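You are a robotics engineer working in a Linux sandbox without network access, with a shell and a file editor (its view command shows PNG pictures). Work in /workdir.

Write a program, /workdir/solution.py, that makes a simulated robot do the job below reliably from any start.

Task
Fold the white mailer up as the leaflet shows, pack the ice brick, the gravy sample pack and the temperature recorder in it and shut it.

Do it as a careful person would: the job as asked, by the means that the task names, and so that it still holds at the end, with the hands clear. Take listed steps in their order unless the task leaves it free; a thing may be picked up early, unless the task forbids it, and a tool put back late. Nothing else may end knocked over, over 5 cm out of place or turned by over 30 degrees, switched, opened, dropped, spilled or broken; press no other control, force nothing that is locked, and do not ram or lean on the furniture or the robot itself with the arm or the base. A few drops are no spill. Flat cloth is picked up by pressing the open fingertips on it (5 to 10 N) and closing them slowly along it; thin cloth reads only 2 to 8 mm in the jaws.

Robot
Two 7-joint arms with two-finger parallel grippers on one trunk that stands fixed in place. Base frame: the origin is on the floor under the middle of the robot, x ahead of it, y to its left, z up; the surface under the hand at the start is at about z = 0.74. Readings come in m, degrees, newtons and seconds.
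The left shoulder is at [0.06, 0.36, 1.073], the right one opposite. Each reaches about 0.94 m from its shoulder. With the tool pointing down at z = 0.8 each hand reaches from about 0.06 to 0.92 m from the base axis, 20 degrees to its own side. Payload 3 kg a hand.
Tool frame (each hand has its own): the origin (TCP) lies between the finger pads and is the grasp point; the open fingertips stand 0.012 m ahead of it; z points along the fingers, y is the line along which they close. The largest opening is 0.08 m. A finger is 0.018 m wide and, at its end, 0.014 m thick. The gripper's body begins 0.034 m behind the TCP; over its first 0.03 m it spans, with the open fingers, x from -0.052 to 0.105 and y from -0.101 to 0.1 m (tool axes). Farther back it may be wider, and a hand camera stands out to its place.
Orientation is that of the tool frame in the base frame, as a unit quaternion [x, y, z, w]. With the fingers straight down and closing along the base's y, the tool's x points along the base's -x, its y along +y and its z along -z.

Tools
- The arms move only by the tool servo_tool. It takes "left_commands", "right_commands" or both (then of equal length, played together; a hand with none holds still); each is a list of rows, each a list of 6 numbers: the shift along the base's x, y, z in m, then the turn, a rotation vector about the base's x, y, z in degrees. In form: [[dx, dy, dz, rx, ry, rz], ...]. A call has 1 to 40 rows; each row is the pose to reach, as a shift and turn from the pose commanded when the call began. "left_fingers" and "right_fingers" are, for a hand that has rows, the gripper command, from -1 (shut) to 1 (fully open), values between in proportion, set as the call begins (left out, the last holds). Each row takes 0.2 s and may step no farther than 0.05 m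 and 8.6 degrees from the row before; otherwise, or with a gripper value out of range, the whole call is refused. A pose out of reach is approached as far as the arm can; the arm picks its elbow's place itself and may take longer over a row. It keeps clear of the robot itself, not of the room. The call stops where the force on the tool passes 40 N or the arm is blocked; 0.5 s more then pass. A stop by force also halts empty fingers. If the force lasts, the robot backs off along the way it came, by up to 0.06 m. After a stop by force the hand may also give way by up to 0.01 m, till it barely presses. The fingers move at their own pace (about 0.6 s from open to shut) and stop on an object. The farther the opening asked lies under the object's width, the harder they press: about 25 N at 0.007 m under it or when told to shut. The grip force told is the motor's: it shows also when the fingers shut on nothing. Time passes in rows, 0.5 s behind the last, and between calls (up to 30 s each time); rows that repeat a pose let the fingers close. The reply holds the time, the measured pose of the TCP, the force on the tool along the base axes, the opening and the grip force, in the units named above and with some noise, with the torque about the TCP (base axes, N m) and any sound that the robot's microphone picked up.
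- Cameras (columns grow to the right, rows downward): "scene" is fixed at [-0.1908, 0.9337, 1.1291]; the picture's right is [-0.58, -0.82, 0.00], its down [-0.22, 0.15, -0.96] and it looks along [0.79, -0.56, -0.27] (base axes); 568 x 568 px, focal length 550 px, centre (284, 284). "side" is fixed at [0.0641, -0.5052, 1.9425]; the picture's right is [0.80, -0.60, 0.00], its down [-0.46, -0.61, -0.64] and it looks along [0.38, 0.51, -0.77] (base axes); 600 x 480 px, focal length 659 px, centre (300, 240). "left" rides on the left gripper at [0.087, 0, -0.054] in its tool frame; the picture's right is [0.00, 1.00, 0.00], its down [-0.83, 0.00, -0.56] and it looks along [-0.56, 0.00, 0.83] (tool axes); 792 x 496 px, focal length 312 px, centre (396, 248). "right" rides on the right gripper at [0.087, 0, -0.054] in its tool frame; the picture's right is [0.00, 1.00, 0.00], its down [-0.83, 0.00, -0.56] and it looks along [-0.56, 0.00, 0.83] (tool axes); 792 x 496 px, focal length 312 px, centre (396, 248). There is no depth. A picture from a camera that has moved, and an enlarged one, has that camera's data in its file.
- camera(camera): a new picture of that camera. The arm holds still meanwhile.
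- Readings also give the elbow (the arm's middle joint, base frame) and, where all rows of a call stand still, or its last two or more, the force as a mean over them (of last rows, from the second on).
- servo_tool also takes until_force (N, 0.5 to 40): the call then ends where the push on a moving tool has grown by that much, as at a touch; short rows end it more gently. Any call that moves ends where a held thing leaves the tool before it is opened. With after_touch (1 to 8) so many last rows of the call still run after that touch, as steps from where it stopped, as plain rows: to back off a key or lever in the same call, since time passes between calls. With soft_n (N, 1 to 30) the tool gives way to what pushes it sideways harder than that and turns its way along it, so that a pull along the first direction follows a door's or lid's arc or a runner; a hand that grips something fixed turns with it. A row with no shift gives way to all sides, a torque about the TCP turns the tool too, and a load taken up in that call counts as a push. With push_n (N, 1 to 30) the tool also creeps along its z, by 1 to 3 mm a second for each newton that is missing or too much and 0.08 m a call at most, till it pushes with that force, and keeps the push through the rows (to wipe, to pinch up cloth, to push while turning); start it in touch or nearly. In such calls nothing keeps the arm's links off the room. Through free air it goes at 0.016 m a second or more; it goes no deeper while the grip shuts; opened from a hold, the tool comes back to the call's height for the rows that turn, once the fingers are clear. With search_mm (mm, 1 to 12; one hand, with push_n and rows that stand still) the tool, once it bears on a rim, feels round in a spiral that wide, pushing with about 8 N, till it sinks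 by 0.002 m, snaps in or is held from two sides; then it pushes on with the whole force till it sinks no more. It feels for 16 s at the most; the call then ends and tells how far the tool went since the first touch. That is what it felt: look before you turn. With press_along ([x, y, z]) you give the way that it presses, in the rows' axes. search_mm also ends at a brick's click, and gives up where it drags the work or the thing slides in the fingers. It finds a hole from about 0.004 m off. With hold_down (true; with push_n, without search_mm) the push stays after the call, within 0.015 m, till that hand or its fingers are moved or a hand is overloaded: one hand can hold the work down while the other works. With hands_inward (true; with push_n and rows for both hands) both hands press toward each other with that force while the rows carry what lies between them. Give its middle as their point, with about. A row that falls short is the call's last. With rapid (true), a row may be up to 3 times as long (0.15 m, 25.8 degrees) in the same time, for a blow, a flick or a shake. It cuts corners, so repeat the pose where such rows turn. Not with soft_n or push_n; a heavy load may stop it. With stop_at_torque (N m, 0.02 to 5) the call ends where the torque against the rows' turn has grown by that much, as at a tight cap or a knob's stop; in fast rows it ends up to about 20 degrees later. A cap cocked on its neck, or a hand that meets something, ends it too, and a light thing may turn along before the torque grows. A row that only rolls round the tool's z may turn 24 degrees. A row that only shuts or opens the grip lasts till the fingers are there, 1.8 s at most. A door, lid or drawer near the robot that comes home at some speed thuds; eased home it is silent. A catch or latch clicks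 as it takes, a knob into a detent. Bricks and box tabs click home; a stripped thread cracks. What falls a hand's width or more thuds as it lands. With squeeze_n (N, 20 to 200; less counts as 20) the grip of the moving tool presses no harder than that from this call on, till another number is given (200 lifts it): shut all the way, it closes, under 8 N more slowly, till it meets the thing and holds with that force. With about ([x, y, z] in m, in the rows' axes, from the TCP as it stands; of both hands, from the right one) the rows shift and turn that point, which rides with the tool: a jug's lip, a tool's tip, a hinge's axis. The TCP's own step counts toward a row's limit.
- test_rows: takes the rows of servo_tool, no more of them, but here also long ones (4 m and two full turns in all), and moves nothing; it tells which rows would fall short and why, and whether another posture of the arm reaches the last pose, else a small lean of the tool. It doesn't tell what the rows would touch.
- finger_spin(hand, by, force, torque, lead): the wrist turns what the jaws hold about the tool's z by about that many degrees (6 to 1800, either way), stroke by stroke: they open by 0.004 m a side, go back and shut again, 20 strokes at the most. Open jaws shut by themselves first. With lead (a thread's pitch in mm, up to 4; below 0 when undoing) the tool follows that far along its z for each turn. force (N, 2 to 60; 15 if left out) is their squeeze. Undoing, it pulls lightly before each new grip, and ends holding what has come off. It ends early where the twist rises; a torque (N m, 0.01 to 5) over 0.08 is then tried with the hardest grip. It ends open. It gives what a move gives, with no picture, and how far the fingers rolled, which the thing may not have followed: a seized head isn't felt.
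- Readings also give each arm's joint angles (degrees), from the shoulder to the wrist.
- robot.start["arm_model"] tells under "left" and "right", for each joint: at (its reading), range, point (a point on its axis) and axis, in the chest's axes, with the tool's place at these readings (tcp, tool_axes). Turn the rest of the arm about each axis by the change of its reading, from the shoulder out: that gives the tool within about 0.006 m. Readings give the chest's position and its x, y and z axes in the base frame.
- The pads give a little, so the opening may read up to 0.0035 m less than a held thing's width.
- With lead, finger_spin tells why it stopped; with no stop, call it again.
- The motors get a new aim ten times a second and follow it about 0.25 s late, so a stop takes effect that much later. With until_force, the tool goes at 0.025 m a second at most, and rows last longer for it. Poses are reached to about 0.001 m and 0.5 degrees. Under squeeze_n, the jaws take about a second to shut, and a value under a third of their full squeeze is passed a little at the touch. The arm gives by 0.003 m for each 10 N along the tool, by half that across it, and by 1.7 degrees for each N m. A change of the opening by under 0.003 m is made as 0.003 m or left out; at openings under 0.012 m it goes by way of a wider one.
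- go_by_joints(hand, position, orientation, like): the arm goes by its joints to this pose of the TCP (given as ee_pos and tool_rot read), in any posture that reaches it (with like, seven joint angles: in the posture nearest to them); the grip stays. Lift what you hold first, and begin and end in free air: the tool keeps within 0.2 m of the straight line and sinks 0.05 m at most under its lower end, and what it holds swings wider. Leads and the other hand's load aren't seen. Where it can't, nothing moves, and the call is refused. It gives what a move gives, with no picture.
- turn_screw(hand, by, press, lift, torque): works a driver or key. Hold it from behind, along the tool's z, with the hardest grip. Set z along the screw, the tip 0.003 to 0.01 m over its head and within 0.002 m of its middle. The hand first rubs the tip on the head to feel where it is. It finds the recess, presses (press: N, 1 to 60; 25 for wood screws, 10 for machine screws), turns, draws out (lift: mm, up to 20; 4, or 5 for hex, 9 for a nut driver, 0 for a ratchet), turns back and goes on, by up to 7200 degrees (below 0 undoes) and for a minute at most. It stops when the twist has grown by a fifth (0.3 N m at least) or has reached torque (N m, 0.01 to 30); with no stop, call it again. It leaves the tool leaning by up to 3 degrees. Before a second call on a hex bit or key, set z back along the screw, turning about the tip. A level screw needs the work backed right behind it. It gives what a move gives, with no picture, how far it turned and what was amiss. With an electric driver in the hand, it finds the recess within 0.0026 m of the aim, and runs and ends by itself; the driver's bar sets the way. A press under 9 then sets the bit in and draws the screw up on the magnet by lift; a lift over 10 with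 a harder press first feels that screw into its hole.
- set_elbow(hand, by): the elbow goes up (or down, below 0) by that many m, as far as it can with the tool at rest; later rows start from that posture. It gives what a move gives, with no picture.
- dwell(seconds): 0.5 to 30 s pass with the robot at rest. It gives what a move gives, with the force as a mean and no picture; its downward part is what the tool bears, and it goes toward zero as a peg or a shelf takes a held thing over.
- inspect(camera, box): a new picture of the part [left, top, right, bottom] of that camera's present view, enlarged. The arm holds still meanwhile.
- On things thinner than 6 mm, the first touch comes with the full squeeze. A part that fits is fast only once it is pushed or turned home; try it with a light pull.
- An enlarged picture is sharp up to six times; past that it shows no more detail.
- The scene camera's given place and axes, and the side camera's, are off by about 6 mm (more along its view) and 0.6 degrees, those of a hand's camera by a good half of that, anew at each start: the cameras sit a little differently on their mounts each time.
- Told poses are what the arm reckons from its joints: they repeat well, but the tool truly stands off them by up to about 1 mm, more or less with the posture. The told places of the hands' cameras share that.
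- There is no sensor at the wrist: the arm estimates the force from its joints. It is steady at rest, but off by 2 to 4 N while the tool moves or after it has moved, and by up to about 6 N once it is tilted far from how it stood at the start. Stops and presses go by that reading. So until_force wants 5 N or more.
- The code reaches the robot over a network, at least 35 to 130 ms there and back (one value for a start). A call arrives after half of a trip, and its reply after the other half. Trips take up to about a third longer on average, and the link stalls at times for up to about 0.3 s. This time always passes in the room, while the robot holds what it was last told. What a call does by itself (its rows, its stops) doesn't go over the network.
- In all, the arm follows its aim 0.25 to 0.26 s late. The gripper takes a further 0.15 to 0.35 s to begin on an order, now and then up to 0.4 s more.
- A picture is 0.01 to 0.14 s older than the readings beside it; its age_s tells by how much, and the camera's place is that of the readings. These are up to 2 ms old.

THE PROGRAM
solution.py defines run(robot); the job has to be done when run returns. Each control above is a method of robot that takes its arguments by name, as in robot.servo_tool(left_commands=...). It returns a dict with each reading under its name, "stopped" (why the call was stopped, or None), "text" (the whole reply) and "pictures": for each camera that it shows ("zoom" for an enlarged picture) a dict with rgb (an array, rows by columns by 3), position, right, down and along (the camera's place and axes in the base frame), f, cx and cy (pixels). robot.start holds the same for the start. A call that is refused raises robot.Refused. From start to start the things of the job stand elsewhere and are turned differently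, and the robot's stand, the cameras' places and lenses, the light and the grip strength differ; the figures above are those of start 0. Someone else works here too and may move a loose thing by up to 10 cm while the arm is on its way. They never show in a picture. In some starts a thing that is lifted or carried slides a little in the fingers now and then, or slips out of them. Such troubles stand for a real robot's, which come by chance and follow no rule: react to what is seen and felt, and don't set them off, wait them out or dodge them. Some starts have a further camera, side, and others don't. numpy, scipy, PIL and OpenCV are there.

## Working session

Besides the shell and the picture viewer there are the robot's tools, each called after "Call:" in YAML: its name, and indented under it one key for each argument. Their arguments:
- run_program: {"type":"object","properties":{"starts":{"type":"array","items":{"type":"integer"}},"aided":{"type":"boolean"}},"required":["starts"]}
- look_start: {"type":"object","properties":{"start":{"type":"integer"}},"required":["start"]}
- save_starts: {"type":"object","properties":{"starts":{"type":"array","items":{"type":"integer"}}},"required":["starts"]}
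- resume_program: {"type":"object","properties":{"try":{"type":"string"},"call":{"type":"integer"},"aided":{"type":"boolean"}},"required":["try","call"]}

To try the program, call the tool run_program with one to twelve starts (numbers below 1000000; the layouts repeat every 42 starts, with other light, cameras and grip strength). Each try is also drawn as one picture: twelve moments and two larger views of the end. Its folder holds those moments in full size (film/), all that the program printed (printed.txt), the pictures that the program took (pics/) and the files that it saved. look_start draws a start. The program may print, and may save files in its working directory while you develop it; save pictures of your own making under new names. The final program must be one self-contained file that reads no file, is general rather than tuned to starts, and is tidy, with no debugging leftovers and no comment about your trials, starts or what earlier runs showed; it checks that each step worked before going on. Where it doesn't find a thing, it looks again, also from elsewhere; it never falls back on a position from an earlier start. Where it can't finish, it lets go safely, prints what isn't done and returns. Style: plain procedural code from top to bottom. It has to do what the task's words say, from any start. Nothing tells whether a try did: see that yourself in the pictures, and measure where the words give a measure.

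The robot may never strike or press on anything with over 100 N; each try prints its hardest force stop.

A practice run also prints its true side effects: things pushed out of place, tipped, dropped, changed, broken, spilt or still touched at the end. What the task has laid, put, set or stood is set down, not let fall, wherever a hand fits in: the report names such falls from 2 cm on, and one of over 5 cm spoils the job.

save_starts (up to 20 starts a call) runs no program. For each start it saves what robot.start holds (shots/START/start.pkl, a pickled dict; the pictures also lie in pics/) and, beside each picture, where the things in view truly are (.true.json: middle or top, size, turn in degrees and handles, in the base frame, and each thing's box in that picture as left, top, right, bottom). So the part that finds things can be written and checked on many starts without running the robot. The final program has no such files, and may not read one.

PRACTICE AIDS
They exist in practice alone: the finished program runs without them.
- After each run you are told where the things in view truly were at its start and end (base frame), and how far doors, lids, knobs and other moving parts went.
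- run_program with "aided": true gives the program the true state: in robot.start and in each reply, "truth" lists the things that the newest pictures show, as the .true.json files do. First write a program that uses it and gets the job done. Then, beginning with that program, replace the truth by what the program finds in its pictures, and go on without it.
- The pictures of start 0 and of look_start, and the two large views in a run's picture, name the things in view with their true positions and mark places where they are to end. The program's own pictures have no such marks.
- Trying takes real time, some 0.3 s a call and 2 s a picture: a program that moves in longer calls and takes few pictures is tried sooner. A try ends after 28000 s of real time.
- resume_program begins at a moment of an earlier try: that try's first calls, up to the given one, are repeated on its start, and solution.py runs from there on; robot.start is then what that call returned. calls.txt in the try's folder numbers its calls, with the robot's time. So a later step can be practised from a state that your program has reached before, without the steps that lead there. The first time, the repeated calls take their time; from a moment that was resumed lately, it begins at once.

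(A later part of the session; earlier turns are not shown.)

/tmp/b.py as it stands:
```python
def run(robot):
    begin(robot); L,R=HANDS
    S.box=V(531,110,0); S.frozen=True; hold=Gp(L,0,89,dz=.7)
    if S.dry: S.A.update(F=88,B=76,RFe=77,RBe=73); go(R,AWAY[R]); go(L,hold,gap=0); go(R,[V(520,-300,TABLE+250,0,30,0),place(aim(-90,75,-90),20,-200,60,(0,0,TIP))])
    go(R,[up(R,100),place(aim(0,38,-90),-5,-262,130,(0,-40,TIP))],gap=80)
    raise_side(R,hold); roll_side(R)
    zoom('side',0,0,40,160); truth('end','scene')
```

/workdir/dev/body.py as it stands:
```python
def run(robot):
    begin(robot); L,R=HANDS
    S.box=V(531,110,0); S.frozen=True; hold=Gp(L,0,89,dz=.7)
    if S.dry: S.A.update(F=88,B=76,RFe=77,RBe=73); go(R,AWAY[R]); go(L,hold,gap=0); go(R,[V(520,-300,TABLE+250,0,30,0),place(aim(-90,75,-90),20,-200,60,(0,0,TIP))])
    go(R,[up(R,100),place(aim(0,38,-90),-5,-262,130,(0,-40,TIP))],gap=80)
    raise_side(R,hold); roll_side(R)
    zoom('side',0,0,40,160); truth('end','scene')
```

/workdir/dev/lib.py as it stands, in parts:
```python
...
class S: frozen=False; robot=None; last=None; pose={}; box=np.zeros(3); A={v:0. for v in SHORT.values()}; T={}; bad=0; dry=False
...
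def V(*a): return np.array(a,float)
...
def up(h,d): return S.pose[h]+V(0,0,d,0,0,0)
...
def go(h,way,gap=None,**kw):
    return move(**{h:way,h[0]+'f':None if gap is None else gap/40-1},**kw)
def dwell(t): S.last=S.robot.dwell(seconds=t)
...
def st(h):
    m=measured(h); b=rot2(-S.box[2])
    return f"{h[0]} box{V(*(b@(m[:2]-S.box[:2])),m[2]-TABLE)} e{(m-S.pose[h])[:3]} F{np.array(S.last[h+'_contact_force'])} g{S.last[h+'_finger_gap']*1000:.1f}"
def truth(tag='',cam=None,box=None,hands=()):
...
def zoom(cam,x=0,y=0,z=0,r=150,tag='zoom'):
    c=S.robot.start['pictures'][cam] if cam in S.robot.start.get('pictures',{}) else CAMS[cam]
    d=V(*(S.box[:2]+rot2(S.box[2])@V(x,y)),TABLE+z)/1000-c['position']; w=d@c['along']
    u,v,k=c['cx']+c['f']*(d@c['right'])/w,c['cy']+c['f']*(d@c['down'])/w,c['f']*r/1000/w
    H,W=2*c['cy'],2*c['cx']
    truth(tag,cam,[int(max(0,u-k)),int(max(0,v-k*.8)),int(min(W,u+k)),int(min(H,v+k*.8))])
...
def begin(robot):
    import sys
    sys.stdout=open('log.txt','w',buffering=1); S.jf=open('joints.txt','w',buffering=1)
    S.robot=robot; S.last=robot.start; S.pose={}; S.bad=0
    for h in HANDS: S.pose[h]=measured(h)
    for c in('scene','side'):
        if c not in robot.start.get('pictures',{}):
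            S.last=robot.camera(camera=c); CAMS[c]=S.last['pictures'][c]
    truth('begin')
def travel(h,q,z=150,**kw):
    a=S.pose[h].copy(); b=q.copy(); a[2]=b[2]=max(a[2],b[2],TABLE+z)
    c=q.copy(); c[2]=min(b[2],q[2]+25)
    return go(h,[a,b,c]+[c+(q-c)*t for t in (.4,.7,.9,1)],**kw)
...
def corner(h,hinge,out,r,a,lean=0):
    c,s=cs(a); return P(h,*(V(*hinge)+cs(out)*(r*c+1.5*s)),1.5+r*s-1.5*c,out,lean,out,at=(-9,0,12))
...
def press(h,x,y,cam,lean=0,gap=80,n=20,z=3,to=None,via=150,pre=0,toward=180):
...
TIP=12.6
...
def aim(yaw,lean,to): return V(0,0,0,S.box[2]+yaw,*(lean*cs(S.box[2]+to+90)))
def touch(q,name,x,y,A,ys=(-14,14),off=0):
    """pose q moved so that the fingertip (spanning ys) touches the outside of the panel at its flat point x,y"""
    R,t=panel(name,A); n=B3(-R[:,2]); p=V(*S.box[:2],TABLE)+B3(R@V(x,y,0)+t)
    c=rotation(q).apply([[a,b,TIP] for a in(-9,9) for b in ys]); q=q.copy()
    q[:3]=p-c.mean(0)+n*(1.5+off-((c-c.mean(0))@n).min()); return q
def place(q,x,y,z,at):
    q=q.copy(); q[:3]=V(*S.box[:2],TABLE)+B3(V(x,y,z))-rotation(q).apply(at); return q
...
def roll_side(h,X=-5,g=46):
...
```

View /workdir/runs/053_start3/pics/112_right.png

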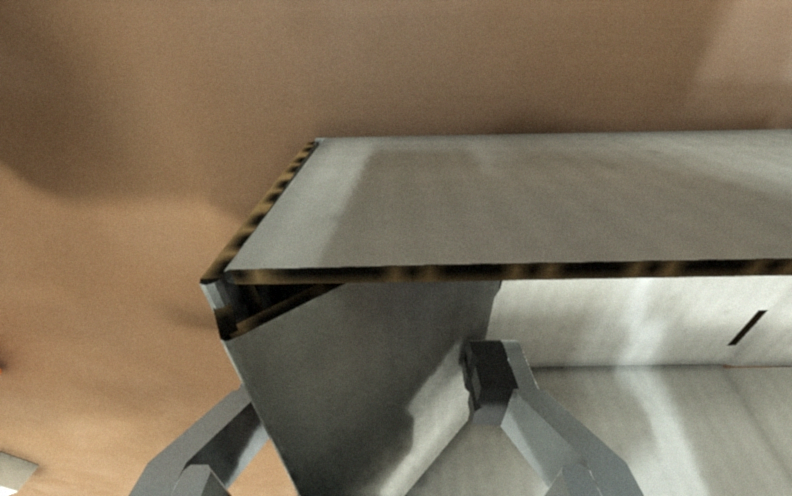

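View /workdir/pics/leaf.png

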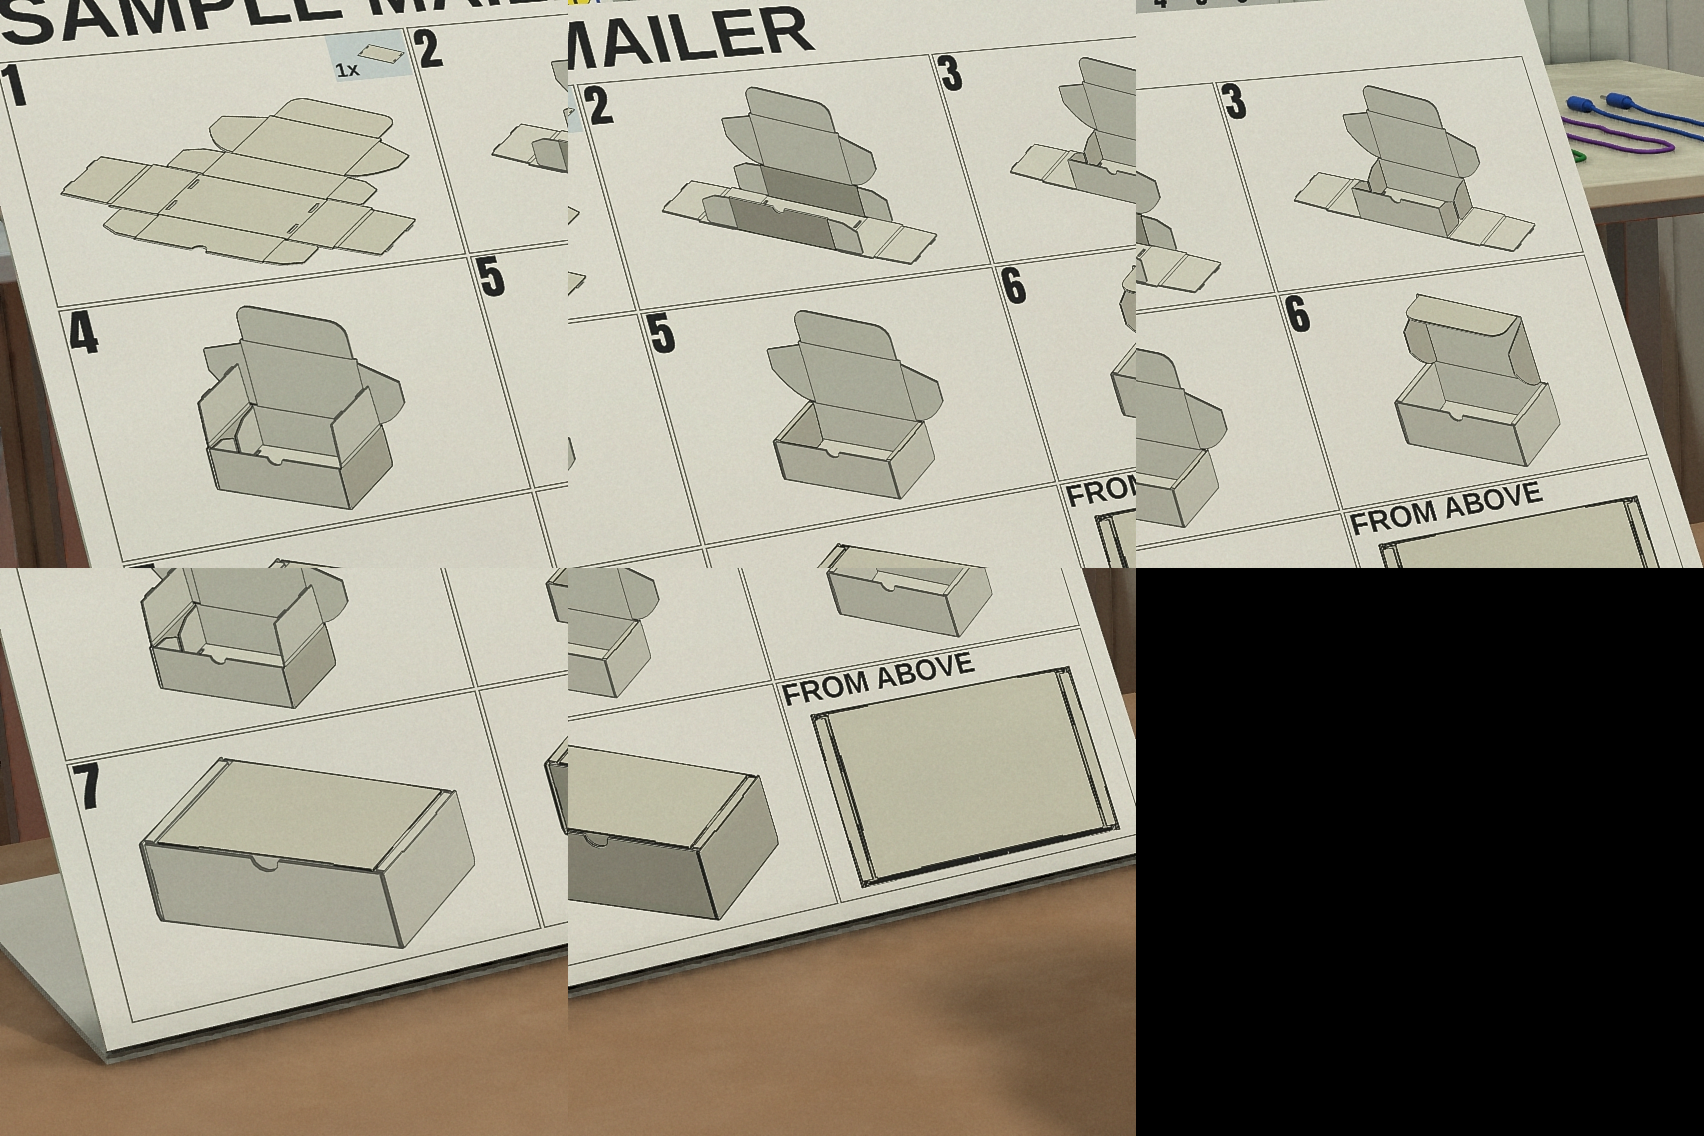

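```bash
cd /workdir; cat dev/mk.sh; cat runs/045_start3/log.txt; cat runs/045_start3/calls.txt | tail -8; cat dev/dry.py | head -60
```

```text
#!/bin/bash
# usage: dev/mk.sh [dry-start] < body ; builds solution.py from lib + body
cd /workdir; cat > dev/body.py; cat dev/lib.py dev/body.py > solution.py
[ -n "$1" ] && python3 dev/dry.py $1
[begin]  M(541,143,1) th64 tilt0
[zoom]  M(541,143,1) th64 tilt0
[ push]  M(541,143,1) th64 tilt0 r box[-136.1   -0.3   13.6] e[-2.  -4.1  0.8] F[-3.4 -9.1  6.1] g40.0
[ s1]  M(542,143,1) th64 tilt0 F=21 r box[-131.6    0.2   38.9] e[-2.5 -6.  -2. ] F[ -6.7 -14.    1.5] g40.0
[ rest]  M(542,143,1) th64 tilt0 F=5
[ top]  M(541,143,1) th64 tilt0 F=108 r box[-56.9  -0.9  59. ] e[-0.7 -1.5  0.4] F[-1.2 -2.6  0.4] g39.8
[ rest]  M(541,143,1) th64 tilt0 F=62
[pinch]  M(539,142,2) th64 tilt0 F=65 r box[-79.5 -61.   48.8] e[-0.5 -0.2  0.2] F[-0.9  2.3  0.7] g2.8
[zoom]  M(499,5,2) th72 tilt0 F=84
r box[-63.5 -61.   53.5] e[-0.1 -0.3  0.2] F[0.5 0.3 0.2] g2.5
[30]  M(500,10,38) th72 tilt23 lid=11 F=84 B=13 l box[210.8  34.5  17. ] e[ 0.  -0.1  0. ] F[ 1.3  0.7 26.2] g60.0 r box[-37.5 -61.  110.4] e[-0.9 -4.   0.5] F[-1.2 -7.1  0.7] g2.8
[60]  M(508,33,53) th72 tilt60 F=47 B=60 l box[186.6  35.1  17. ] e[0. 0. 0.] F[ 1.   3.5 28.4] g60.0 r box[-12.9 -60.9 154.2] e[ 0.4 -3.1  1.8] F[ 3.6 -4.3  4.4] g2.8
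[85]  M(519,68,61) th72 tilt97 F=7 B=97 l box[149.9  34.7  17. ] e[0. 0. 0.] F[ 0.9  3.4 28.6] g60.0 r box[ 21.2 -61.3 169.7] e[ 0.2 -2.3  1.6] F[ 3.9 -2.7  2.6] g2.8
  text: ['right hand OOR: row 7 (row 7: the arm would meet the other arm; short by 0.006 m and 1.0 degrees)']
  joints [12.8, 28.9, 3.1, 133.3, 36.2, 22.2, -126.6] [12.6, 66.5, 60.1, 60.8, -56.6, 91.9, -98.4]
[110]  M(528,94,68) th72 tilt124 lid=15 F=-19 B=109 l box[122.3  35.3  17. ] e[-0.1 -0.1  0. ] F[-1.2  1.8 29.9] g60.0 r box[ 46.2 -60.9 167.9] e[0. 0. 0.] F[ 4.  -3.3 -0.9] g2.8
[zoom]  M(527,94,68) th72 tilt124 lid=15 F=-19 B=109
[zoom]  M(527,94,68) th72 tilt124 lid=15 F=-19 B=109
  text: ['right hand OOR: row 1 (row 1: the arm would meet the other arm; short by 0.012 m and 1.0 degrees)']
  joints [12.8, 28.9, 3.1, 133.3, 36.2, 22.2, -126.6] [12.6, 66.5, 60.1, 60.8, -56.5, 91.9, -98.4]
[back]  M(527,94,68) th72 tilt124 lid=15 F=-19 B=109 l box[122.6  34.4  17. ] e[-0.1 -0.1  0. ] F[-1.5  2.4 29.2] g60.0 r box[ 46.5 -61.8 167.8] e[0. 0. 0.] F[ 4.4 -3.  -0.6] g2.8
  stopped: stopped in row 3 (right hand): the force on the tool passed its limit at 40 of 10 l box[118.9  41.4  71.7] e[  44.4 -230.1 -168.3] F[-1.7 -1.3  2. ] g60.0 r box[ 49.  -61.2 175.2] e[0.3 2.6 7.4] F[-2.7  1.7  3.2] g2.5
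[down]  M(528,95,2) th72 tilt0 F=84 lid=-2 B=30 r box[-63.8 -61.4  53.8] e[2.2 0.2 0.5] F[-0.5  0.9  1.7] g2.5
[zoom]  M(529,96,9) th72 tilt7 lid=-2 B=37 F=30
  stopped: stopped in row 15 (right hand): the force on the tool passed its limit at 4 of 15 l box[161.  -10.9  55.6] e[19.4 56.9  4.6] F[-0.8 -1.7  0.5] g0.0 r box[  -3.1 -206.4   17.6] e[ 3.8 -6.1  0.8] F[2.9 0.4 0.5] g80.0
[80]  M(535,-24,2) th85 tilt1 lid=-2 B=16 r box[  69.7 -182.5   17.2] e[-1.4  0.2 -0.4] F[-0.6  2.3  0.7] g80.0 l box[203.6 -11.7  56.5] e[-0.3  4.2 -0.5] F[-1.5 -1.7 -0.3] g0.0
[100]  M(538,-151,13) th93 tilt11 lid=-2 B=27 r box[ 170.5 -194.5   17.2] e[-1.   0.1 -0.4] F[-0.6  1.3 -1.7] g80.0 l box[194.6 -22.8  59.3] e[-0.1  4.3 -0.5] F[-2.2 -0.4 -0.1] g0.0
  text: ['left hand OOR: row 14 (row 14: the arm would meet the other arm; short by 0.009 m and 1.0 degrees)']
  joints [-3.6, 47.3, 42.4, 118.8, 15.9, 6.7, -80.7] [8.7, 85.3, 54.6, 41.3, -51.0, 75.9, -121.3]
47 112.4 s servo_tool
48 114.0 s servo_tool
49 116.1 s servo_tool
50 118.1 s servo_tool
51 121.6 s servo_tool
52 124.9 s servo_tool
53 129.7 s servo_tool
54 133.1 s servo_tool
import numpy as np,sys,pickle,json,importlib.util
sys.path.insert(0,'/workdir/dev')
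from kin import fk,ik
from arm import caps,segd,NAMES,frame
import model
from scipy.spatial.transform import Rotation as Rot
G=np.array([60,30,50,25,44,6,19,17,80,-83,80,-44,104,85,83,-76,-52,53,56.]); CFG={'left':(-1,-3),'right':(1,-3)}
def parts(gap):
    g=gap/2; I=np.eye(3); ry=lambda a:Rot.from_euler('y',a,degrees=True).as_matrix(); rx=lambda a:Rot.from_euler('x',a,degrees=True).as_matrix()
    P={'body':((0,0,-47),(21,101,13),I),'body2':((0,0,-83),(31,101,23),I),'aux':((-42,0,-62),(10,13,18),I),'cam':((87,0,-54),(13,13,15),ry(-34)),
       'strut':((60,0,-83),(34,5,5),ry(-35)),'wrist':((0,0,-180),(42,42,75),I)}
    for s in(1,-1):
        P[f'tip{s}']=((0,s*(g+7),3),(9,7,9),I); P[f'fin{s}']=((0,s*(g+15),-20),(10,6,16),rx(22*s))
    return {k:(np.array(c,float),np.array(h,float),R) for k,(c,h,R) in P.items()}
def samples(P):
    o={}
    for k,(c,h,R) in P.items():
        ax=[np.linspace(-x,x,max(2,int(2*x/14)+1)) for x in h]
        o[k]=np.stack(np.meshgrid(*ax),-1).reshape(-1,3)@R.T+c
    return o
def sdf(P,pts):
    o={}
    for k,(c,h,R) in P.items():
        d=np.abs((pts-c)@R)-h; o[k]=(np.linalg.norm(np.maximum(d,0),axis=1)+np.minimum(d.max(1),0)).min()
    return o
def handhand(a,b):
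    best=(1e9,'')
    for (p1,R1,g1),(p2,R2,g2) in((a,b),(b,a)):
        for k,s in samples(parts(g1)).items():
            for k2,d in sdf(parts(g2),(s@R1.T+p1-p2)@R2).items():
                if d<best[0]: best=(d,k+'/'+k2)
    return best
def cardpts(ang,box):
    R0=Rot.from_euler('z',box[2],degrees=True); T=model.frames(ang,(box[0]/1000,box[1]/1000,.74),R0); o={}
    import cv2
    for n,(_,_,_,poly) in model.PAN.items():
        if n not in CP:
            poly=np.array(poly,float); e=[a+(b-a)*t for a,b in zip(poly,np.roll(poly,1,0)) for t in np.linspace(0,1,int(np.linalg.norm(a-b)/5)+2)]
            g=[(x,y) for x in np.arange(poly[:,0].min(),poly[:,0].max(),7) for y in np.arange(poly[:,1].min(),poly[:,1].max(),7) if cv2.pointPolygonTest(poly.astype(np.float32),(x,y),False)>0]
            CP[n]=np.c_[np.array(e+g),np.zeros(len(e)+len(g))]
        o[n]=CP[n]@T[n][0].T+T[n][1]*1000
    return o
CP={}
def handcard(hand,ang,box,lim=4):
    p,R,g=hand; P=parts(g); out=[]
    for n,pts in cardpts(ang,box).items():
        for k,d in sdf(P,(pts-p)@R).items():
            if d-1.5<lim: out.append(f'{k}/{n}:{d-1.5:.0f}')
    return out
def armarm(ql,qr):
    m=segd(caps('left',ql,G,*CFG['left']),caps('right',qr,G,*CFG['right']))-G[:8,None]-G[None,:8]
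    return m.min()-5,NAMES[m.argmin()//8]+'/'+NAMES[m.argmin()%8]
REP={}
class Refused(Exception): pass
class Dry:
    Refused=Refused
    def __init__(s,n):
        s.start=pickle.load(open(f'/workdir/shots/{n}/start.pkl','rb')); st=s.start
        s.q={h:np.array(st[h+'_joint angles']) for h in CFG}; s.p={h:np.array(st[h+'_ee_pos']) for h in CFG}; s.R={h:Rot.from_quat(st[h+'_tool_rot']) for h in CFG}; s.g={h:80 for h in CFG}
        T={}
```

```bash
cd /workdir; dev/mk.sh <<'EOF'
def run(robot):
    begin(robot); L,R=HANDS
    print(st(L),st(R))
    press(L,200,0,0,lean=10,n=15,gap=80)
    C=lambda a: corner(R,(-58.9,0),180,55,a,lean=np.interp(a,[60,100,165],[25,35,10]))
    travel(R,C(55),gap=30)
    go(R,[C(a) for a in np.arange(60,131,7)],hold=2); truth(130,hands=[R])
    for a in (140,148,156,164,172):
        if not go(R,C(a),step=2,hold=3): break
        truth(a,hands=[R])
    zoom('side',-40,0,20,150)
    dwell(30); truth('held',hands=[R])
    go(R,[C(a) for a in np.arange(160,70,-10)],hold=3); truth('rest')
    dwell(20); truth('rest20')
EOF
```

```text
(no output)
```

Call:
resume_program:
  try: "045_start3"
  call: 18
  aided: true

```text
start 3: the program crashed; ended at 51 s after 2 calls; force stops 0; side effects: none; picture: runs/054_start3/film.png
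truly, at the start (base frame, m): white mailer middle [0.541, 0.143, 0.741], turned -26.0 degrees; ice brick middle [0.419, -0.265, 0.748], turned 35.0 degrees; white mailer inside top [0.543, 0.146, 0.743], turned -26.0 degrees; gravy sample pack middle [0.68, -0.27, 0.748], turned -150.0 degrees; temperature recorder middle [0.562, -0.197, 0.748], turned 64.0 degrees; white mailer right back ear middle [0.691, 0.173, 0.741], turned to 0.0 degrees (shut 90.0, open 0.0); white mailer back wall middle [0.582, 0.227, 0.741], turned to -0.0 degrees (shut 90.0, open 0.0); white mailer right lid wing middle [0.723, 0.261, 0.741], turned to 0.0 degrees (shut 90.0, open 0.0); white mailer right outer wall middle [0.661, 0.085, 0.741], turned to -0.0 degrees (shut 90.0, open 0.0); white mailer lid middle [0.622, 0.31, 0.741], turned to -0.0 degrees (shut 90.0, open 0.0); white mailer right wall top middle [0.695, 0.069, 0.741], turned to 0.0 degrees (shut 90.0, open 0.0); white mailer right inner wall middle [0.729, 0.052, 0.741], turned to 0.0 degrees (shut 90.0, open 0.0); white mailer right front ear middle [0.61, 0.007, 0.741], turned to -0.0 degrees (shut 90.0, open 0.0); white mailer left back ear middle [0.472, 0.279, 0.741], turned to 0.0 degrees (shut 90.0, open 0.0); white mailer front wall middle [0.501, 0.059, 0.741], turned to 0.0 degrees (shut 90.0, open 0.0); white mailer tuck flap middle [0.66, 0.389, 0.741], turned to -0.0 degrees (shut 90.0, open 0.0)
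truly, at the end (base frame, m): white mailer middle [0.538, 0.141, 0.741], turned -26.0 degrees; ice brick middle [0.419, -0.265, 0.748], turned 35.0 degrees; white mailer inside top [0.54, 0.145, 0.743], turned -26.0 degrees; gravy sample pack middle [0.68, -0.27, 0.748], turned -150.0 degrees; temperature recorder middle [0.562, -0.197, 0.748], turned 64.0 degrees; white mailer front wall middle [0.505, 0.074, 0.772], turned to 62.2 degrees (shut 90.0, open 0.0); white mailer back wall middle [0.579, 0.226, 0.742], turned to 0.0 degrees (shut 90.0, open 0.0); white mailer left outer wall middle [0.418, 0.199, 0.742], turned to 0.0 degrees (shut 90.0, open 0.0); white mailer right front ear middle [0.615, 0.021, 0.771], turned to 0.0 degrees (shut 90.0, open 0.0); white mailer left front ear middle [0.396, 0.127, 0.771], turned to 0.0 degrees (shut 90.0, open 0.0); white mailer left back ear middle [0.469, 0.277, 0.742], turned to 0.0 degrees (shut 90.0, open 0.0); white mailer right outer wall middle [0.658, 0.083, 0.742], turned to 0.0 degrees (shut 90.0, open 0.0); white mailer right back ear middle [0.687, 0.171, 0.742], turned to 0.0 degrees (shut 90.0, open 0.0); white mailer left wall top middle [0.384, 0.215, 0.742], turned to -0.0 degrees (shut 90.0, open 0.0); white mailer lid middle [0.619, 0.308, 0.742], turned to -0.0 degrees (shut 90.0, open 0.0); white mailer right wall top middle [0.692, 0.067, 0.742], turned to -0.0 degrees (shut 90.0, open 0.0)
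truly, parts that move: white mailer right back ear turns from 90 (shut) to 0 (open) degrees: 0 at the start, 0 to 0 on the way, 0 at the end; white mailer back wall turns from 90 (shut) to 0 (open) degrees: -0 at the start, -0 to -0 on the way, 0 at the end; white mailer right lid wing turns from 90 (shut) to 0 (open) degrees: 0 at the start, 0 to 0 on the way, 0 at the end; white mailer right outer wall turns from 90 (shut) to 0 (open) degrees: -0 at the start, -0 to -0 on the way, 0 at the end; white mailer lid turns from 90 (shut) to 0 (open) degrees: -0 at the start, -0 to -0 on the way, -0 at the end; white mailer right wall top turns from 90 (shut) to 0 (open) degrees: 0 at the start, 0 to 0 on the way, -0 at the end; white mailer right inner wall turns from 90 (shut) to 0 (open) degrees: 0 at the start, 0 to 0 on the way, 0 at the end; white mailer right front ear turns from 90 (shut) to 0 (open) degrees: -0 at the start, -0 to -0 on the way, 0 at the end
Traceback (most recent call last):
  File "solution.py", line 251, in run
    print(st(L),st(R))
          ~~^^^
  File "solution.py", line 63, in st
    m=measured(h); b=rot2(-S.box[2])
  File "solution.py", line 15, in measured
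    p=np.array(S.last[h+'_ee_pos'])*1000; R=Rot.from_quat(S.last[h+'_tool_rot'])*DOWN.inv()
               ~~~~~~^^^^^^^^^^^^^
KeyError: 'left_ee_pos'
```

```bash
cd /workdir; cat $(ls -d runs/*|tail -1)/log.txt
```

```text
[begin]  M(538,141,1) th64 tilt0 F=62
```

```bash
cd /workdir; sed -i "s/S.last=robot.camera(camera=c); CAMS/S.last={**S.last,**robot.camera(camera=c)}; CAMS/" dev/lib.py; cp dev/body.py /tmp/b.py; dev/mk.sh < /tmp/b.py
```

```text
(no output)
```

Call:
resume_program:
  try: "045_start3"
  call: 18
  aided: true

```text
start 3: the program ran to its end; ended at 131 s after 17 calls; force stops 0; side effects: sample box lid is still touched; picture: runs/055_start3/film.png
truly, at the start (base frame, m): white mailer middle [0.541, 0.143, 0.741], turned -26.0 degrees; ice brick middle [0.419, -0.265, 0.748], turned 35.0 degrees; white mailer inside top [0.543, 0.146, 0.743], turned -26.0 degrees; gravy sample pack middle [0.68, -0.27, 0.748], turned -150.0 degrees; temperature recorder middle [0.562, -0.197, 0.748], turned 64.0 degrees; white mailer right back ear middle [0.691, 0.173, 0.741], turned to 0.0 degrees (shut 90.0, open 0.0); white mailer back wall middle [0.582, 0.227, 0.741], turned to -0.0 degrees (shut 90.0, open 0.0); white mailer right lid wing middle [0.723, 0.261, 0.741], turned to 0.0 degrees (shut 90.0, open 0.0); white mailer right outer wall middle [0.661, 0.085, 0.741], turned to -0.0 degrees (shut 90.0, open 0.0); white mailer lid middle [0.622, 0.31, 0.741], turned to -0.0 degrees (shut 90.0, open 0.0); white mailer right wall top middle [0.695, 0.069, 0.741], turned to 0.0 degrees (shut 90.0, open 0.0); white mailer right inner wall middle [0.729, 0.052, 0.741], turned to 0.0 degrees (shut 90.0, open 0.0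); white mailer right front ear middle [0.61, 0.007, 0.741], turned to -0.0 degrees (shut 90.0, open 0.0); white mailer left back ear middle [0.472, 0.279, 0.741], turned to 0.0 degrees (shut 90.0, open 0.0); white mailer front wall middle [0.501, 0.059, 0.741], turned to 0.0 degrees (shut 90.0, open 0.0); white mailer tuck flap middle [0.66, 0.389, 0.741], turned to -0.0 degrees (shut 90.0, open 0.0)
truly, at the end (base frame, m): white mailer middle [0.544, 0.144, 0.742], turned -25.0 degrees; ice brick middle [0.419, -0.265, 0.748], turned 35.0 degrees; white mailer inside top [0.546, 0.148, 0.743], turned -25.0 degrees; gravy sample pack middle [0.68, -0.27, 0.748], turned -150.0 degrees; temperature recorder middle [0.562, -0.197, 0.748], turned 64.0 degrees; white mailer lid middle [0.622, 0.313, 0.741], turned to 0.0 degrees (shut 90.0, open 0.0); white mailer front wall middle [0.521, 0.095, 0.775], turned to 97.5 degrees (shut 90.0, open 0.0); white mailer tuck flap middle [0.659, 0.393, 0.742], turned to 0.3 degrees (shut 90.0, open 0.0); white mailer back wall middle [0.583, 0.23, 0.741], turned to -0.0 degrees (shut 90.0, open 0.0); white mailer left lid wing middle [0.519, 0.36, 0.742], turned to 0.3 degrees (shut 90.0, open 0.0); white mailer right lid wing middle [0.724, 0.266, 0.742], turned to 0.4 degrees (shut 90.0, open 0.0); white mailer right front ear middle [0.617, 0.03, 0.777], turned to -44.8 degrees (shut 90.0, open 0.0); white mailer left front ear middle [0.41, 0.125, 0.777], turned to -44.8 degrees (shut 90.0, open 0.0); white mailer left back ear middle [0.472, 0.279, 0.742], turned to 0.1 degrees (shut 90.0, open 0.0); white mailer right back ear middle [0.693, 0.177, 0.742], turned to 0.1 degrees (shut 90.0, open 0.0); white mailer right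 outer wall middle [0.665, 0.089, 0.742], turned to 0.1 degrees (shut 90.0, open 0.0)
truly, parts that move: white mailer right back ear turns from 90 (shut) to 0 (open) degrees: 0 at the start, 0 to 0.1 on the way, 0.1 at the end; white mailer back wall turns from 90 (shut) to 0 (open) degrees: -0 at the start, -0 to 1.4 on the way, -0 at the end; white mailer right lid wing turns from 90 (shut) to 0 (open) degrees: 0 at the start, 0 to 0.4 on the way, 0.4 at the end; white mailer right outer wall turns from 90 (shut) to 0 (open) degrees: -0 at the start, -0 to 0.2 on the way, 0.1 at the end; white mailer lid turns from 90 (shut) to 0 (open) degrees: -0 at the start, -0 to -0 on the way, 0 at the end; white mailer right wall top turns from 90 (shut) to 0 (open) degrees: 0 at the start, 0 to 0 on the way, -0 at the end; white mailer right inner wall turns from 90 (shut) to 0 (open) degrees: 0 at the start, 0 to 0 on the way, 0 at the end; white mailer right front ear turns from 90 (shut) to 0 (open) degrees: -0 at the start, -78.2 to -0 on the way, -44.8 at the end
```

```bash
cd /workdir; cat $(ls -d runs/*|tail -1)/log.txt
```

```text
[begin]  M(538,141,1) th64 tilt0 F=62
l box[19.   9.7 34.9] e[0. 0. 0.] F[-0.6 -0.3 -2.2] g80.0 r box[-114.9   -1.5   70.2] e[0. 0. 0.] F[-1.6  3.3 -0.8] g40.0
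[130]  M(538,141,3) th64 tilt1 F=129 r box[-38.9  -0.1  52.5] e[-0.5 -1.1  0.5] F[-1.9 -0.9  1.8] g29.9
[140]  M(539,142,2) th64 tilt1 F=138 RFe=-4 LFe=-4 r box[-33.5   0.   47.2] e[-0.4 -1.9  0.9] F[-2.8 -2.4  2.8] g29.9
[148]  M(540,143,1) th64 tilt0 F=143 RFe=-13 LFe=-13 r box[-29.3  -0.1  43.6] e[-0.8 -2.8  2.7] F[-4.8 -8.9  4.8] g29.9
[156]  M(542,145,1) th65 tilt0 F=148 RFe=-25 LFe=-25 r box[-26.3   0.3  40.4] e[-0.3 -3.   5.6] F[-9.  -9.9 13.6] g29.9
[164]  M(544,146,1) th65 tilt0 F=153 RFe=-42 LFe=-42 r box[-22.8   0.3  37. ] e[-0.5 -3.7  8.7] F[ -8.  -15.4  19. ] g29.9
[172]  M(545,147,1) th65 tilt0 F=162 RFe=-75 LFe=-75 r box[-19.2   0.1  29.7] e[-0.6 -2.3  8.8] F[ -7.5 -10.9  17.5] g29.9
[zoom]  M(545,147,1) th65 tilt0 F=162 RFe=-75 LFe=-75
[held]  M(545,147,1) th65 tilt0 F=163 RFe=-78 LFe=-78 r box[-18.9  -0.1  29.5] e[-0.3 -2.1  8.6] F[ -6.5 -10.1  17. ] g29.9
[rest]  M(544,145,2) th65 tilt0 F=98 RFe=-45 LFe=-45
[rest20]  M(544,144,2) th65 tilt0 F=98 RFe=-45 LFe=-45
```

```bash
cd /workdir
cat runs/053_start3/log.txt | tail -22; dev/mk.sh <<'EOF'
def run(robot):
    begin(robot); L,R=HANDS
    S.box=V(531,110,0); S.frozen=True
    q=aim(-90,74,-90)
    N=lambda b,y=-72,off=0: touch(q,'tuck',280,y,{'B':b},off=off)
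    go(R,[up(R,60),N(62,-150)],gap=0,step=25); go(R,N(62),step=20)
    go(R,[N(b) for b in np.linspace(62,93,8)],step=15,hold=3); zoom('side',0,0,80,220,'pushed'); dwell(10)
    go(R,[N(b) for b in np.linspace(93,68,8)],step=8); go(R,N(68,-150)); zoom('side',0,0,80,220,'rest')
    go(R,place(aim(0,52,-90),-5,-260,150,(0,-23,TIP)),gap=46)
    roll_side(R)
EOF
```

```text
[60]  d(1,-1,2) th0 tilt1 Ri=7 F=87 Rt=8 Rw=11 Ro=53 RFe=85 RBe=75 B=74
[90]  d(1,-1,2) th0 tilt0 Ri=6 F=88 Rt=7 Rw=11 Ro=84 RFe=89 RBe=87 B=71 r box[ -4.6 -76.7 157.9] e[ 0.4 -0.7 -0.2] F[-1.2  0.   0.3] g79.8
[bent]  d(1,-1,2) th0 tilt0 Ri=14 F=88 Rt=47 Ro=90 RFe=90 RBe=96 Rw=11 B=71 r box[ -4.5 -41.3 140.9] e[ 0.5 -0.4  0.4] F[-1.9 -0.1  3.9] g79.6
[rest]  d(0,-1,2) th0 tilt0 F=88 Rt=25 B=71 Rw=11 Ro=47
[u170]  d(0,-1,2) th0 tilt0 Rt=26 Ro=62 F=88 RFe=87 RBe=78 Rw=11 r box[  -4.4 -166.4   71.6] e[ 0.6 -0.6 -0.3] F[-0.8  1.8  0.8] g46.0
[u135]  d(0,-1,2) th0 tilt0 Rt=29 Ro=82 Ri=2 RFe=89 RBe=86 F=88 Rw=11 r box[  -4.2 -131.6   75.7] e[ 0.8 -0.8 -0.2] F[-1.3  1.5  1.8] g45.8
[u115]  d(0,-1,2) th0 tilt0 Rt=32 Ri=4 Ro=90 RFe=90 RBe=92 F=88 Rw=11 r box[  -4.6 -111.5   79.8] e[ 0.4 -0.7 -0.1] F[ 0.4  1.4 -0.2] g45.8
[u100.3]  d(0,0,2) th0 tilt0 Rt=44 Ri=8 Ro=90 RFe=90 RBe=95 F=88 Rw=11 B=70 r box[ -4.9 -97.5  82.2] e[ 0.1 -1.4  0.3] F[-1.5 -0.7  1.4] g45.8
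[z55]  d(1,0,2) th1 tilt0 Rt=57 Ri=12 Ro=90 RFe=90 RBe=99 F=88 Rw=11 B=70 r box[ -4.3 -91.6  80. ] e[ 0.7 -0.8  0.6] F[-1.6 -0.9  3.7] g46.0
[z52]  d(1,0,2) th1 tilt0 Rt=58 Ri=33 Ro=90 RFe=90 RBe=99 F=89 Rw=11 B=70 r box[ -3.8 -86.2  75.4] e[ 1.2 -0.3  1.5] F[-1.6 -0.1  4.2] g46.0
[z43]  d(1,0,2) th1 tilt0 Rt=42 Ri=76 Ro=90 RFe=90 RBe=94 F=89 B=70 Rw=11 r box[ -3.8 -80.6  62.7] e[1.2 0.7 1.6] F[0.3 1.5 2.2] g46.0
[z31]  d(1,0,1) th1 tilt0 Ri=100 Ro=90 Rt=32 RFe=90 RBe=92 F=89 B=70 Rw=11 r box[ -3.2 -75.7  52.3] e[1.8 1.6 8.7] F[-2.1 -0.5 16.1] g46.7
[g37]  d(1,0,2) th1 tilt0 Ri=109 Ro=89 Rt=26 RFe=90 RBe=89 F=88 B=71 Rw=11 r box[ -2.9 -78.1  51.3] e[2.1 3.7 7.7] F[-1.4  5.  14.3] g43.2
[g29]  d(1,-2,1) th0 tilt0 Ri=112 Ro=90 Rt=26 RFe=90 RBe=89 F=88 B=71 Rw=11 r box[ -3.6 -81.2  51.5] e[1.4 4.6 7.9] F[-0.7  6.3 13.5] g39.3
[g22]  d(0,-3,1) th0 tilt0 Ri=112 Ro=90 Rt=27 RFe=90 RBe=89 F=88 B=71 Rw=11 r box[ -4.  -82.9  51.7] e[1.  6.4 8.1] F[-1.9  8.6 13. ] g38.6
[g15]  d(0,-5,2) th0 tilt0 Ri=112 Ro=90 Rt=27 RFe=90 RBe=89 F=88 B=71 Rw=11 r box[ -4.8 -84.7  51.7] e[0.2 8.1 8.1] F[-1.5 14.3 11.6] g38.2
[g0]  d(0,-7,2) th0 tilt0 Ri=112 Ro=90 Rt=28 RFe=90 RBe=89 F=88 B=72 Rw=11 r box[ -5.2 -87.   51.8] e[-0.2  8.3  8.2] F[-4.3 15.  10.7] g36.8
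[open]  d(0,-3,2) th0 tilt0 Ri=111 Ro=89 Rt=30 RFe=90 RBe=89 F=88 B=73 Rw=11
  stopped: stopped in row 4 (right hand): the held thing left the tool; the commanded  of 5 l box[-59.9  70.3  56.7] e[-0.1  0.3  0.5] F[ 0.4 -2.6  1. ] g2.8 r box[ -4.8 -96.3  90.4] e[  0.2  -1.  -23.2] F[-0.7  0.7  1.7] g29.2
[off]  d(-1,-2,2) th0 tilt0 Rt=31 Ri=72 Ro=79 RFe=88 RBe=86 F=88 Rw=11 B=73
[zoom]  d(-1,-2,2) th0 tilt0 Rt=31 Ri=72 Ro=79 RFe=88 RBe=86 F=88 Rw=11 B=73
[end]  d(-1,-2,2) th-1 tilt0 Rt=31 Ri=72 Ro=79 RFe=88 RBe=86 F=88 Rw=11 B=73
```

Call:
resume_program:
  try: "053_start3"
  call: 73
  aided: true

```text
start 3: the program ran to its end; ended at 281 s after 30 calls; force stops 0; side effects: sample box front is still touched; sample box right inner is still touched; picture: runs/056_start3/film.png
truly, at the start (base frame, m): white mailer middle [0.541, 0.143, 0.741], turned -26.0 degrees; ice brick middle [0.419, -0.265, 0.748], turned 35.0 degrees; white mailer inside top [0.543, 0.146, 0.743], turned -26.0 degrees; gravy sample pack middle [0.68, -0.27, 0.748], turned -150.0 degrees; temperature recorder middle [0.562, -0.197, 0.748], turned 64.0 degrees; white mailer right back ear middle [0.691, 0.173, 0.741], turned to 0.0 degrees (shut 90.0, open 0.0); white mailer back wall middle [0.582, 0.227, 0.741], turned to -0.0 degrees (shut 90.0, open 0.0); white mailer right lid wing middle [0.723, 0.261, 0.741], turned to 0.0 degrees (shut 90.0, open 0.0); white mailer right outer wall middle [0.661, 0.085, 0.741], turned to -0.0 degrees (shut 90.0, open 0.0); white mailer lid middle [0.622, 0.31, 0.741], turned to -0.0 degrees (shut 90.0, open 0.0); white mailer right wall top middle [0.695, 0.069, 0.741], turned to 0.0 degrees (shut 90.0, open 0.0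); white mailer right inner wall middle [0.729, 0.052, 0.741], turned to 0.0 degrees (shut 90.0, open 0.0); white mailer right front ear middle [0.61, 0.007, 0.741], turned to -0.0 degrees (shut 90.0, open 0.0); white mailer left back ear middle [0.472, 0.279, 0.741], turned to 0.0 degrees (shut 90.0, open 0.0); white mailer front wall middle [0.501, 0.059, 0.741], turned to 0.0 degrees (shut 90.0, open 0.0); white mailer tuck flap middle [0.66, 0.389, 0.741], turned to -0.0 degrees (shut 90.0, open 0.0)
truly, at the end (base frame, m): white mailer middle [0.53, 0.108, 0.742], turned -91.0 degrees; ice brick middle [0.419, -0.265, 0.748], turned 35.0 degrees; white mailer inside top [0.534, 0.108, 0.743], turned -91.0 degrees; gravy sample pack middle [0.68, -0.27, 0.748], turned -150.0 degrees; temperature recorder middle [0.562, -0.197, 0.748], turned 64.0 degrees; white mailer right wall top middle [0.53, 0.005, 0.814], turned to 34.2 degrees (shut 90.0, open 0.0); white mailer right inner wall middle [0.53, 0.038, 0.805], turned to 81.4 degrees (shut 90.0, open 0.0); white mailer right outer wall middle [0.529, 0.006, 0.776], turned to 84.1 degrees (shut 90.0, open 0.0); white mailer left front ear middle [0.472, 0.23, 0.775], turned to 0.0 degrees (shut 90.0, open 0.0); white mailer right front ear middle [0.496, 0.013, 0.776], turned to 89.0 degrees (shut 90.0, open 0.0); white mailer right back ear middle [0.571, 0.012, 0.78], turned to 87.6 degrees (shut 90.0, open 0.0); white mailer front wall middle [0.471, 0.109, 0.776], turned to 88.4 degrees (shut 90.0, open 0.0); white mailer right lid wing middle [0.616, -0.005, 0.865], turned to 10.9 degrees (shut 90.0, open 0.0); white mailer left outer wall middle [0.532, 0.241, 0.742], turned to 0.6 degrees (shut 90.0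, open 0.0); white mailer back wall middle [0.598, 0.108, 0.775], turned to 75.5 degrees (shut 90.0, open 0.0); white mailer left wall top middle [0.532, 0.279, 0.743], turned to 1.0 degrees (shut 90.0, open 0.0)
truly, parts that move: white mailer right back ear turns from 90 (shut) to 0 (open) degrees: 0 at the start, 0 to 99.5 on the way, 87.6 at the end; white mailer back wall turns from 90 (shut) to 0 (open) degrees: -0 at the start, -0 to 90.5 on the way, 75.5 at the end; white mailer right lid wing turns from 90 (shut) to 0 (open) degrees: 0 at the start, 0 to 10.9 on the way, 10.9 at the end; white mailer right outer wall turns from 90 (shut) to 0 (open) degrees: -0 at the start, -0 to 90.4 on the way, 84.1 at the end; white mailer lid turns from 90 (shut) to 0 (open) degrees: -0 at the start, -0 to 3.5 on the way, 1.3 at the end; white mailer right wall top turns from 90 (shut) to 0 (open) degrees: 0 at the start, 0 to 60.1 on the way, 34.2 at the end; white mailer right inner wall turns from 90 (shut) to 0 (open) degrees: 0 at the start, 0 to 113 on the way, 81.4 at the end; white mailer right front ear turns from 90 (shut) to 0 (open) degrees: -0 at the start, -0 to 90.1 on the way, 89 at the end
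```

```bash
cd /workdir; cat $(ls -d runs/*|tail -1)/log.txt
```

```text
[begin]  M(531,109,2) th0 tilt0 F=88 Rt=25 B=71 Rw=11 Ro=47
[pushed]  d(0,-1,2) th0 tilt0 F=88 Rw=11 lid=4 B=90
[rest]  d(0,-1,2) th0 tilt0 F=88 Rw=11 B=78 RFe=84
[u170]  d(0,-1,2) th0 tilt0 Rt=26 Ro=62 F=88 RFe=87 RBe=79 Rw=11 r box[  -4.7 -166.1   72.1] e[ 0.3 -0.3  0.2] F[-1.5 -1.   1.5] g46.5
[u135]  d(0,-1,2) th0 tilt0 Rt=29 Ro=83 Ri=2 RFe=89 RBe=87 F=88 Rw=11 r box[  -5.  -130.1   76.1] e[0.  0.7 0.2] F[-1.6  0.4  0.2] g46.5
[u115]  d(0,-1,2) th0 tilt0 Rt=32 Ri=4 Ro=90 RFe=90 RBe=93 F=88 Rw=11 r box[  -5.3 -110.7   80.4] e[-0.3  0.1  0.5] F[-1.2  1.5  0.8] g46.5
[u100.3]  d(0,0,2) th0 tilt0 Rt=45 Ri=8 Ro=90 RFe=90 RBe=95 F=88 Rw=11 B=72 r box[ -4.6 -96.5  81.8] e[ 0.4 -0.4 -0.1] F[-0.3 -1.2  3.1] g46.5
[z55]  d(1,0,2) th1 tilt0 Rt=57 Ri=12 Ro=90 RFe=90 RBe=98 F=88 Rw=11 B=72 r box[ -3.9 -91.2  80.1] e[ 1.1 -0.4  0.7] F[-1.1 -1.7  2.4] g46.2
[z52]  d(1,0,2) th1 tilt0 Rt=60 Ri=30 Ro=90 RFe=90 RBe=100 F=88 Rw=11 B=72 r box[ -4.2 -85.4  75.4] e[0.8 0.5 1.5] F[-1.2 -0.2  4.9] g46.5
[z43]  d(1,-1,2) th0 tilt0 Ri=73 Rt=45 Ro=90 RFe=90 RBe=95 F=88 B=72 Rw=11 r box[ -4.6 -80.4  63. ] e[0.4 0.9 1.9] F[-0.1  0.1  2. ] g46.7
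[z31]  d(1,0,1) th0 tilt0 Ri=99 Ro=90 Rt=35 RFe=90 RBe=93 F=89 B=72 Rw=11 r box[ -3.4 -76.7  51.7] e[1.6 0.6 8.1] F[-2.8 -3.2 16.7] g44.9
[g37]  d(1,0,1) th0 tilt0 Ri=108 Ro=89 Rt=30 RFe=90 RBe=89 F=89 B=72 Rw=11 r box[ -3.1 -79.7  50.9] e[1.9 2.1 7.3] F[ 0.5  0.4 13.8] g40.5
[g29]  d(0,-1,1) th0 tilt0 Ri=111 Ro=90 Rt=29 RFe=90 RBe=89 F=89 B=72 Rw=11 r box[ -3.6 -81.7  50.9] e[1.4 4.1 7.3] F[ 0.   4.5 11.8] g37.0
[g22]  d(0,-3,1) th0 tilt0 Ri=112 Ro=90 Rt=30 RFe=90 RBe=89 F=88 B=73 Rw=11 r box[ -4.2 -83.8  50.8] e[0.8 5.5 7.2] F[-0.6  8.7 11.8] g35.2
[g15]  d(0,-4,2) th0 tilt0 Ri=113 Ro=90 Rt=31 RFe=90 RBe=89 F=88 B=73 Rw=11 r box[ -4.8 -85.9  50.8] e[0.2 6.9 7.2] F[-1.2  8.9 11.1] g33.4
[g0]  d(0,-5,2) th0 tilt0 Ri=112 Ro=90 Rt=32 RFe=90 RBe=89 F=88 B=74 Rw=11 r box[ -5.  -87.5  51. ] e[0.  7.8 7.4] F[-1.1 12.  10.2] g32.9
[open]  d(-1,-3,2) th-1 tilt0 Ri=110 Ro=89 Rt=35 RFe=90 RBe=89 F=88 B=75 Rw=11
  stopped: stopped in row 3 (right hand): the held thing left the tool; the commanded  of 5 l box[-59.8  70.1  56.6] e[0.  0.2 0. ] F[-0.7 -3.4 -0.1] g2.5 r box[ -4.7 -95.3  82.5] e[  0.3  -0.  -31.1] F[0.7 0.3 0.2] g29.7
[off]  d(-1,-2,2) th-1 tilt0 Rt=34 Ri=82 Ro=84 RFe=89 RBe=88 F=88 Rw=11 B=76
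```

```bash
cd /workdir; tail -12 runs/056_start3/calls.txt; dev/mk.sh <<'EOF'
def run(robot):
    begin(robot); L,R=HANDS
    S.box=V(531,110,0); S.frozen=True
    k=-1; X=-5
    O=lambda lean,z,g,u=100.3: place(aim(0,lean,90*k),X,k*u,z,(0,k*g/2,TIP))
    go(R,O(0,36,34),gap=0,step=3,hold=3); truth('a',hands=[R])
    dwell(20); truth('dwell','right',hands=[R])
    for i in range(8):
        g=S.last['right_finger_gap']*1000
        go(R,O(0,34,g),gap=g+12,step=3,hold=3)
        go(R,O(0,34,g-4),gap=0,step=3,hold=4); truth(i,'right',hands=[R])
EOF
```

```text
92 263.2 s servo_tool
93 264.8 s servo_tool
94 264.9 s camera
95 266.6 s servo_tool
96 268.2 s servo_tool
97 270.2 s servo_tool
98 272.3 s servo_tool
99 273.9 s servo_tool
100 277.4 s dwell
101 280.3 s servo_tool
102 281.3 s servo_tool
103 281.3 s camera
```

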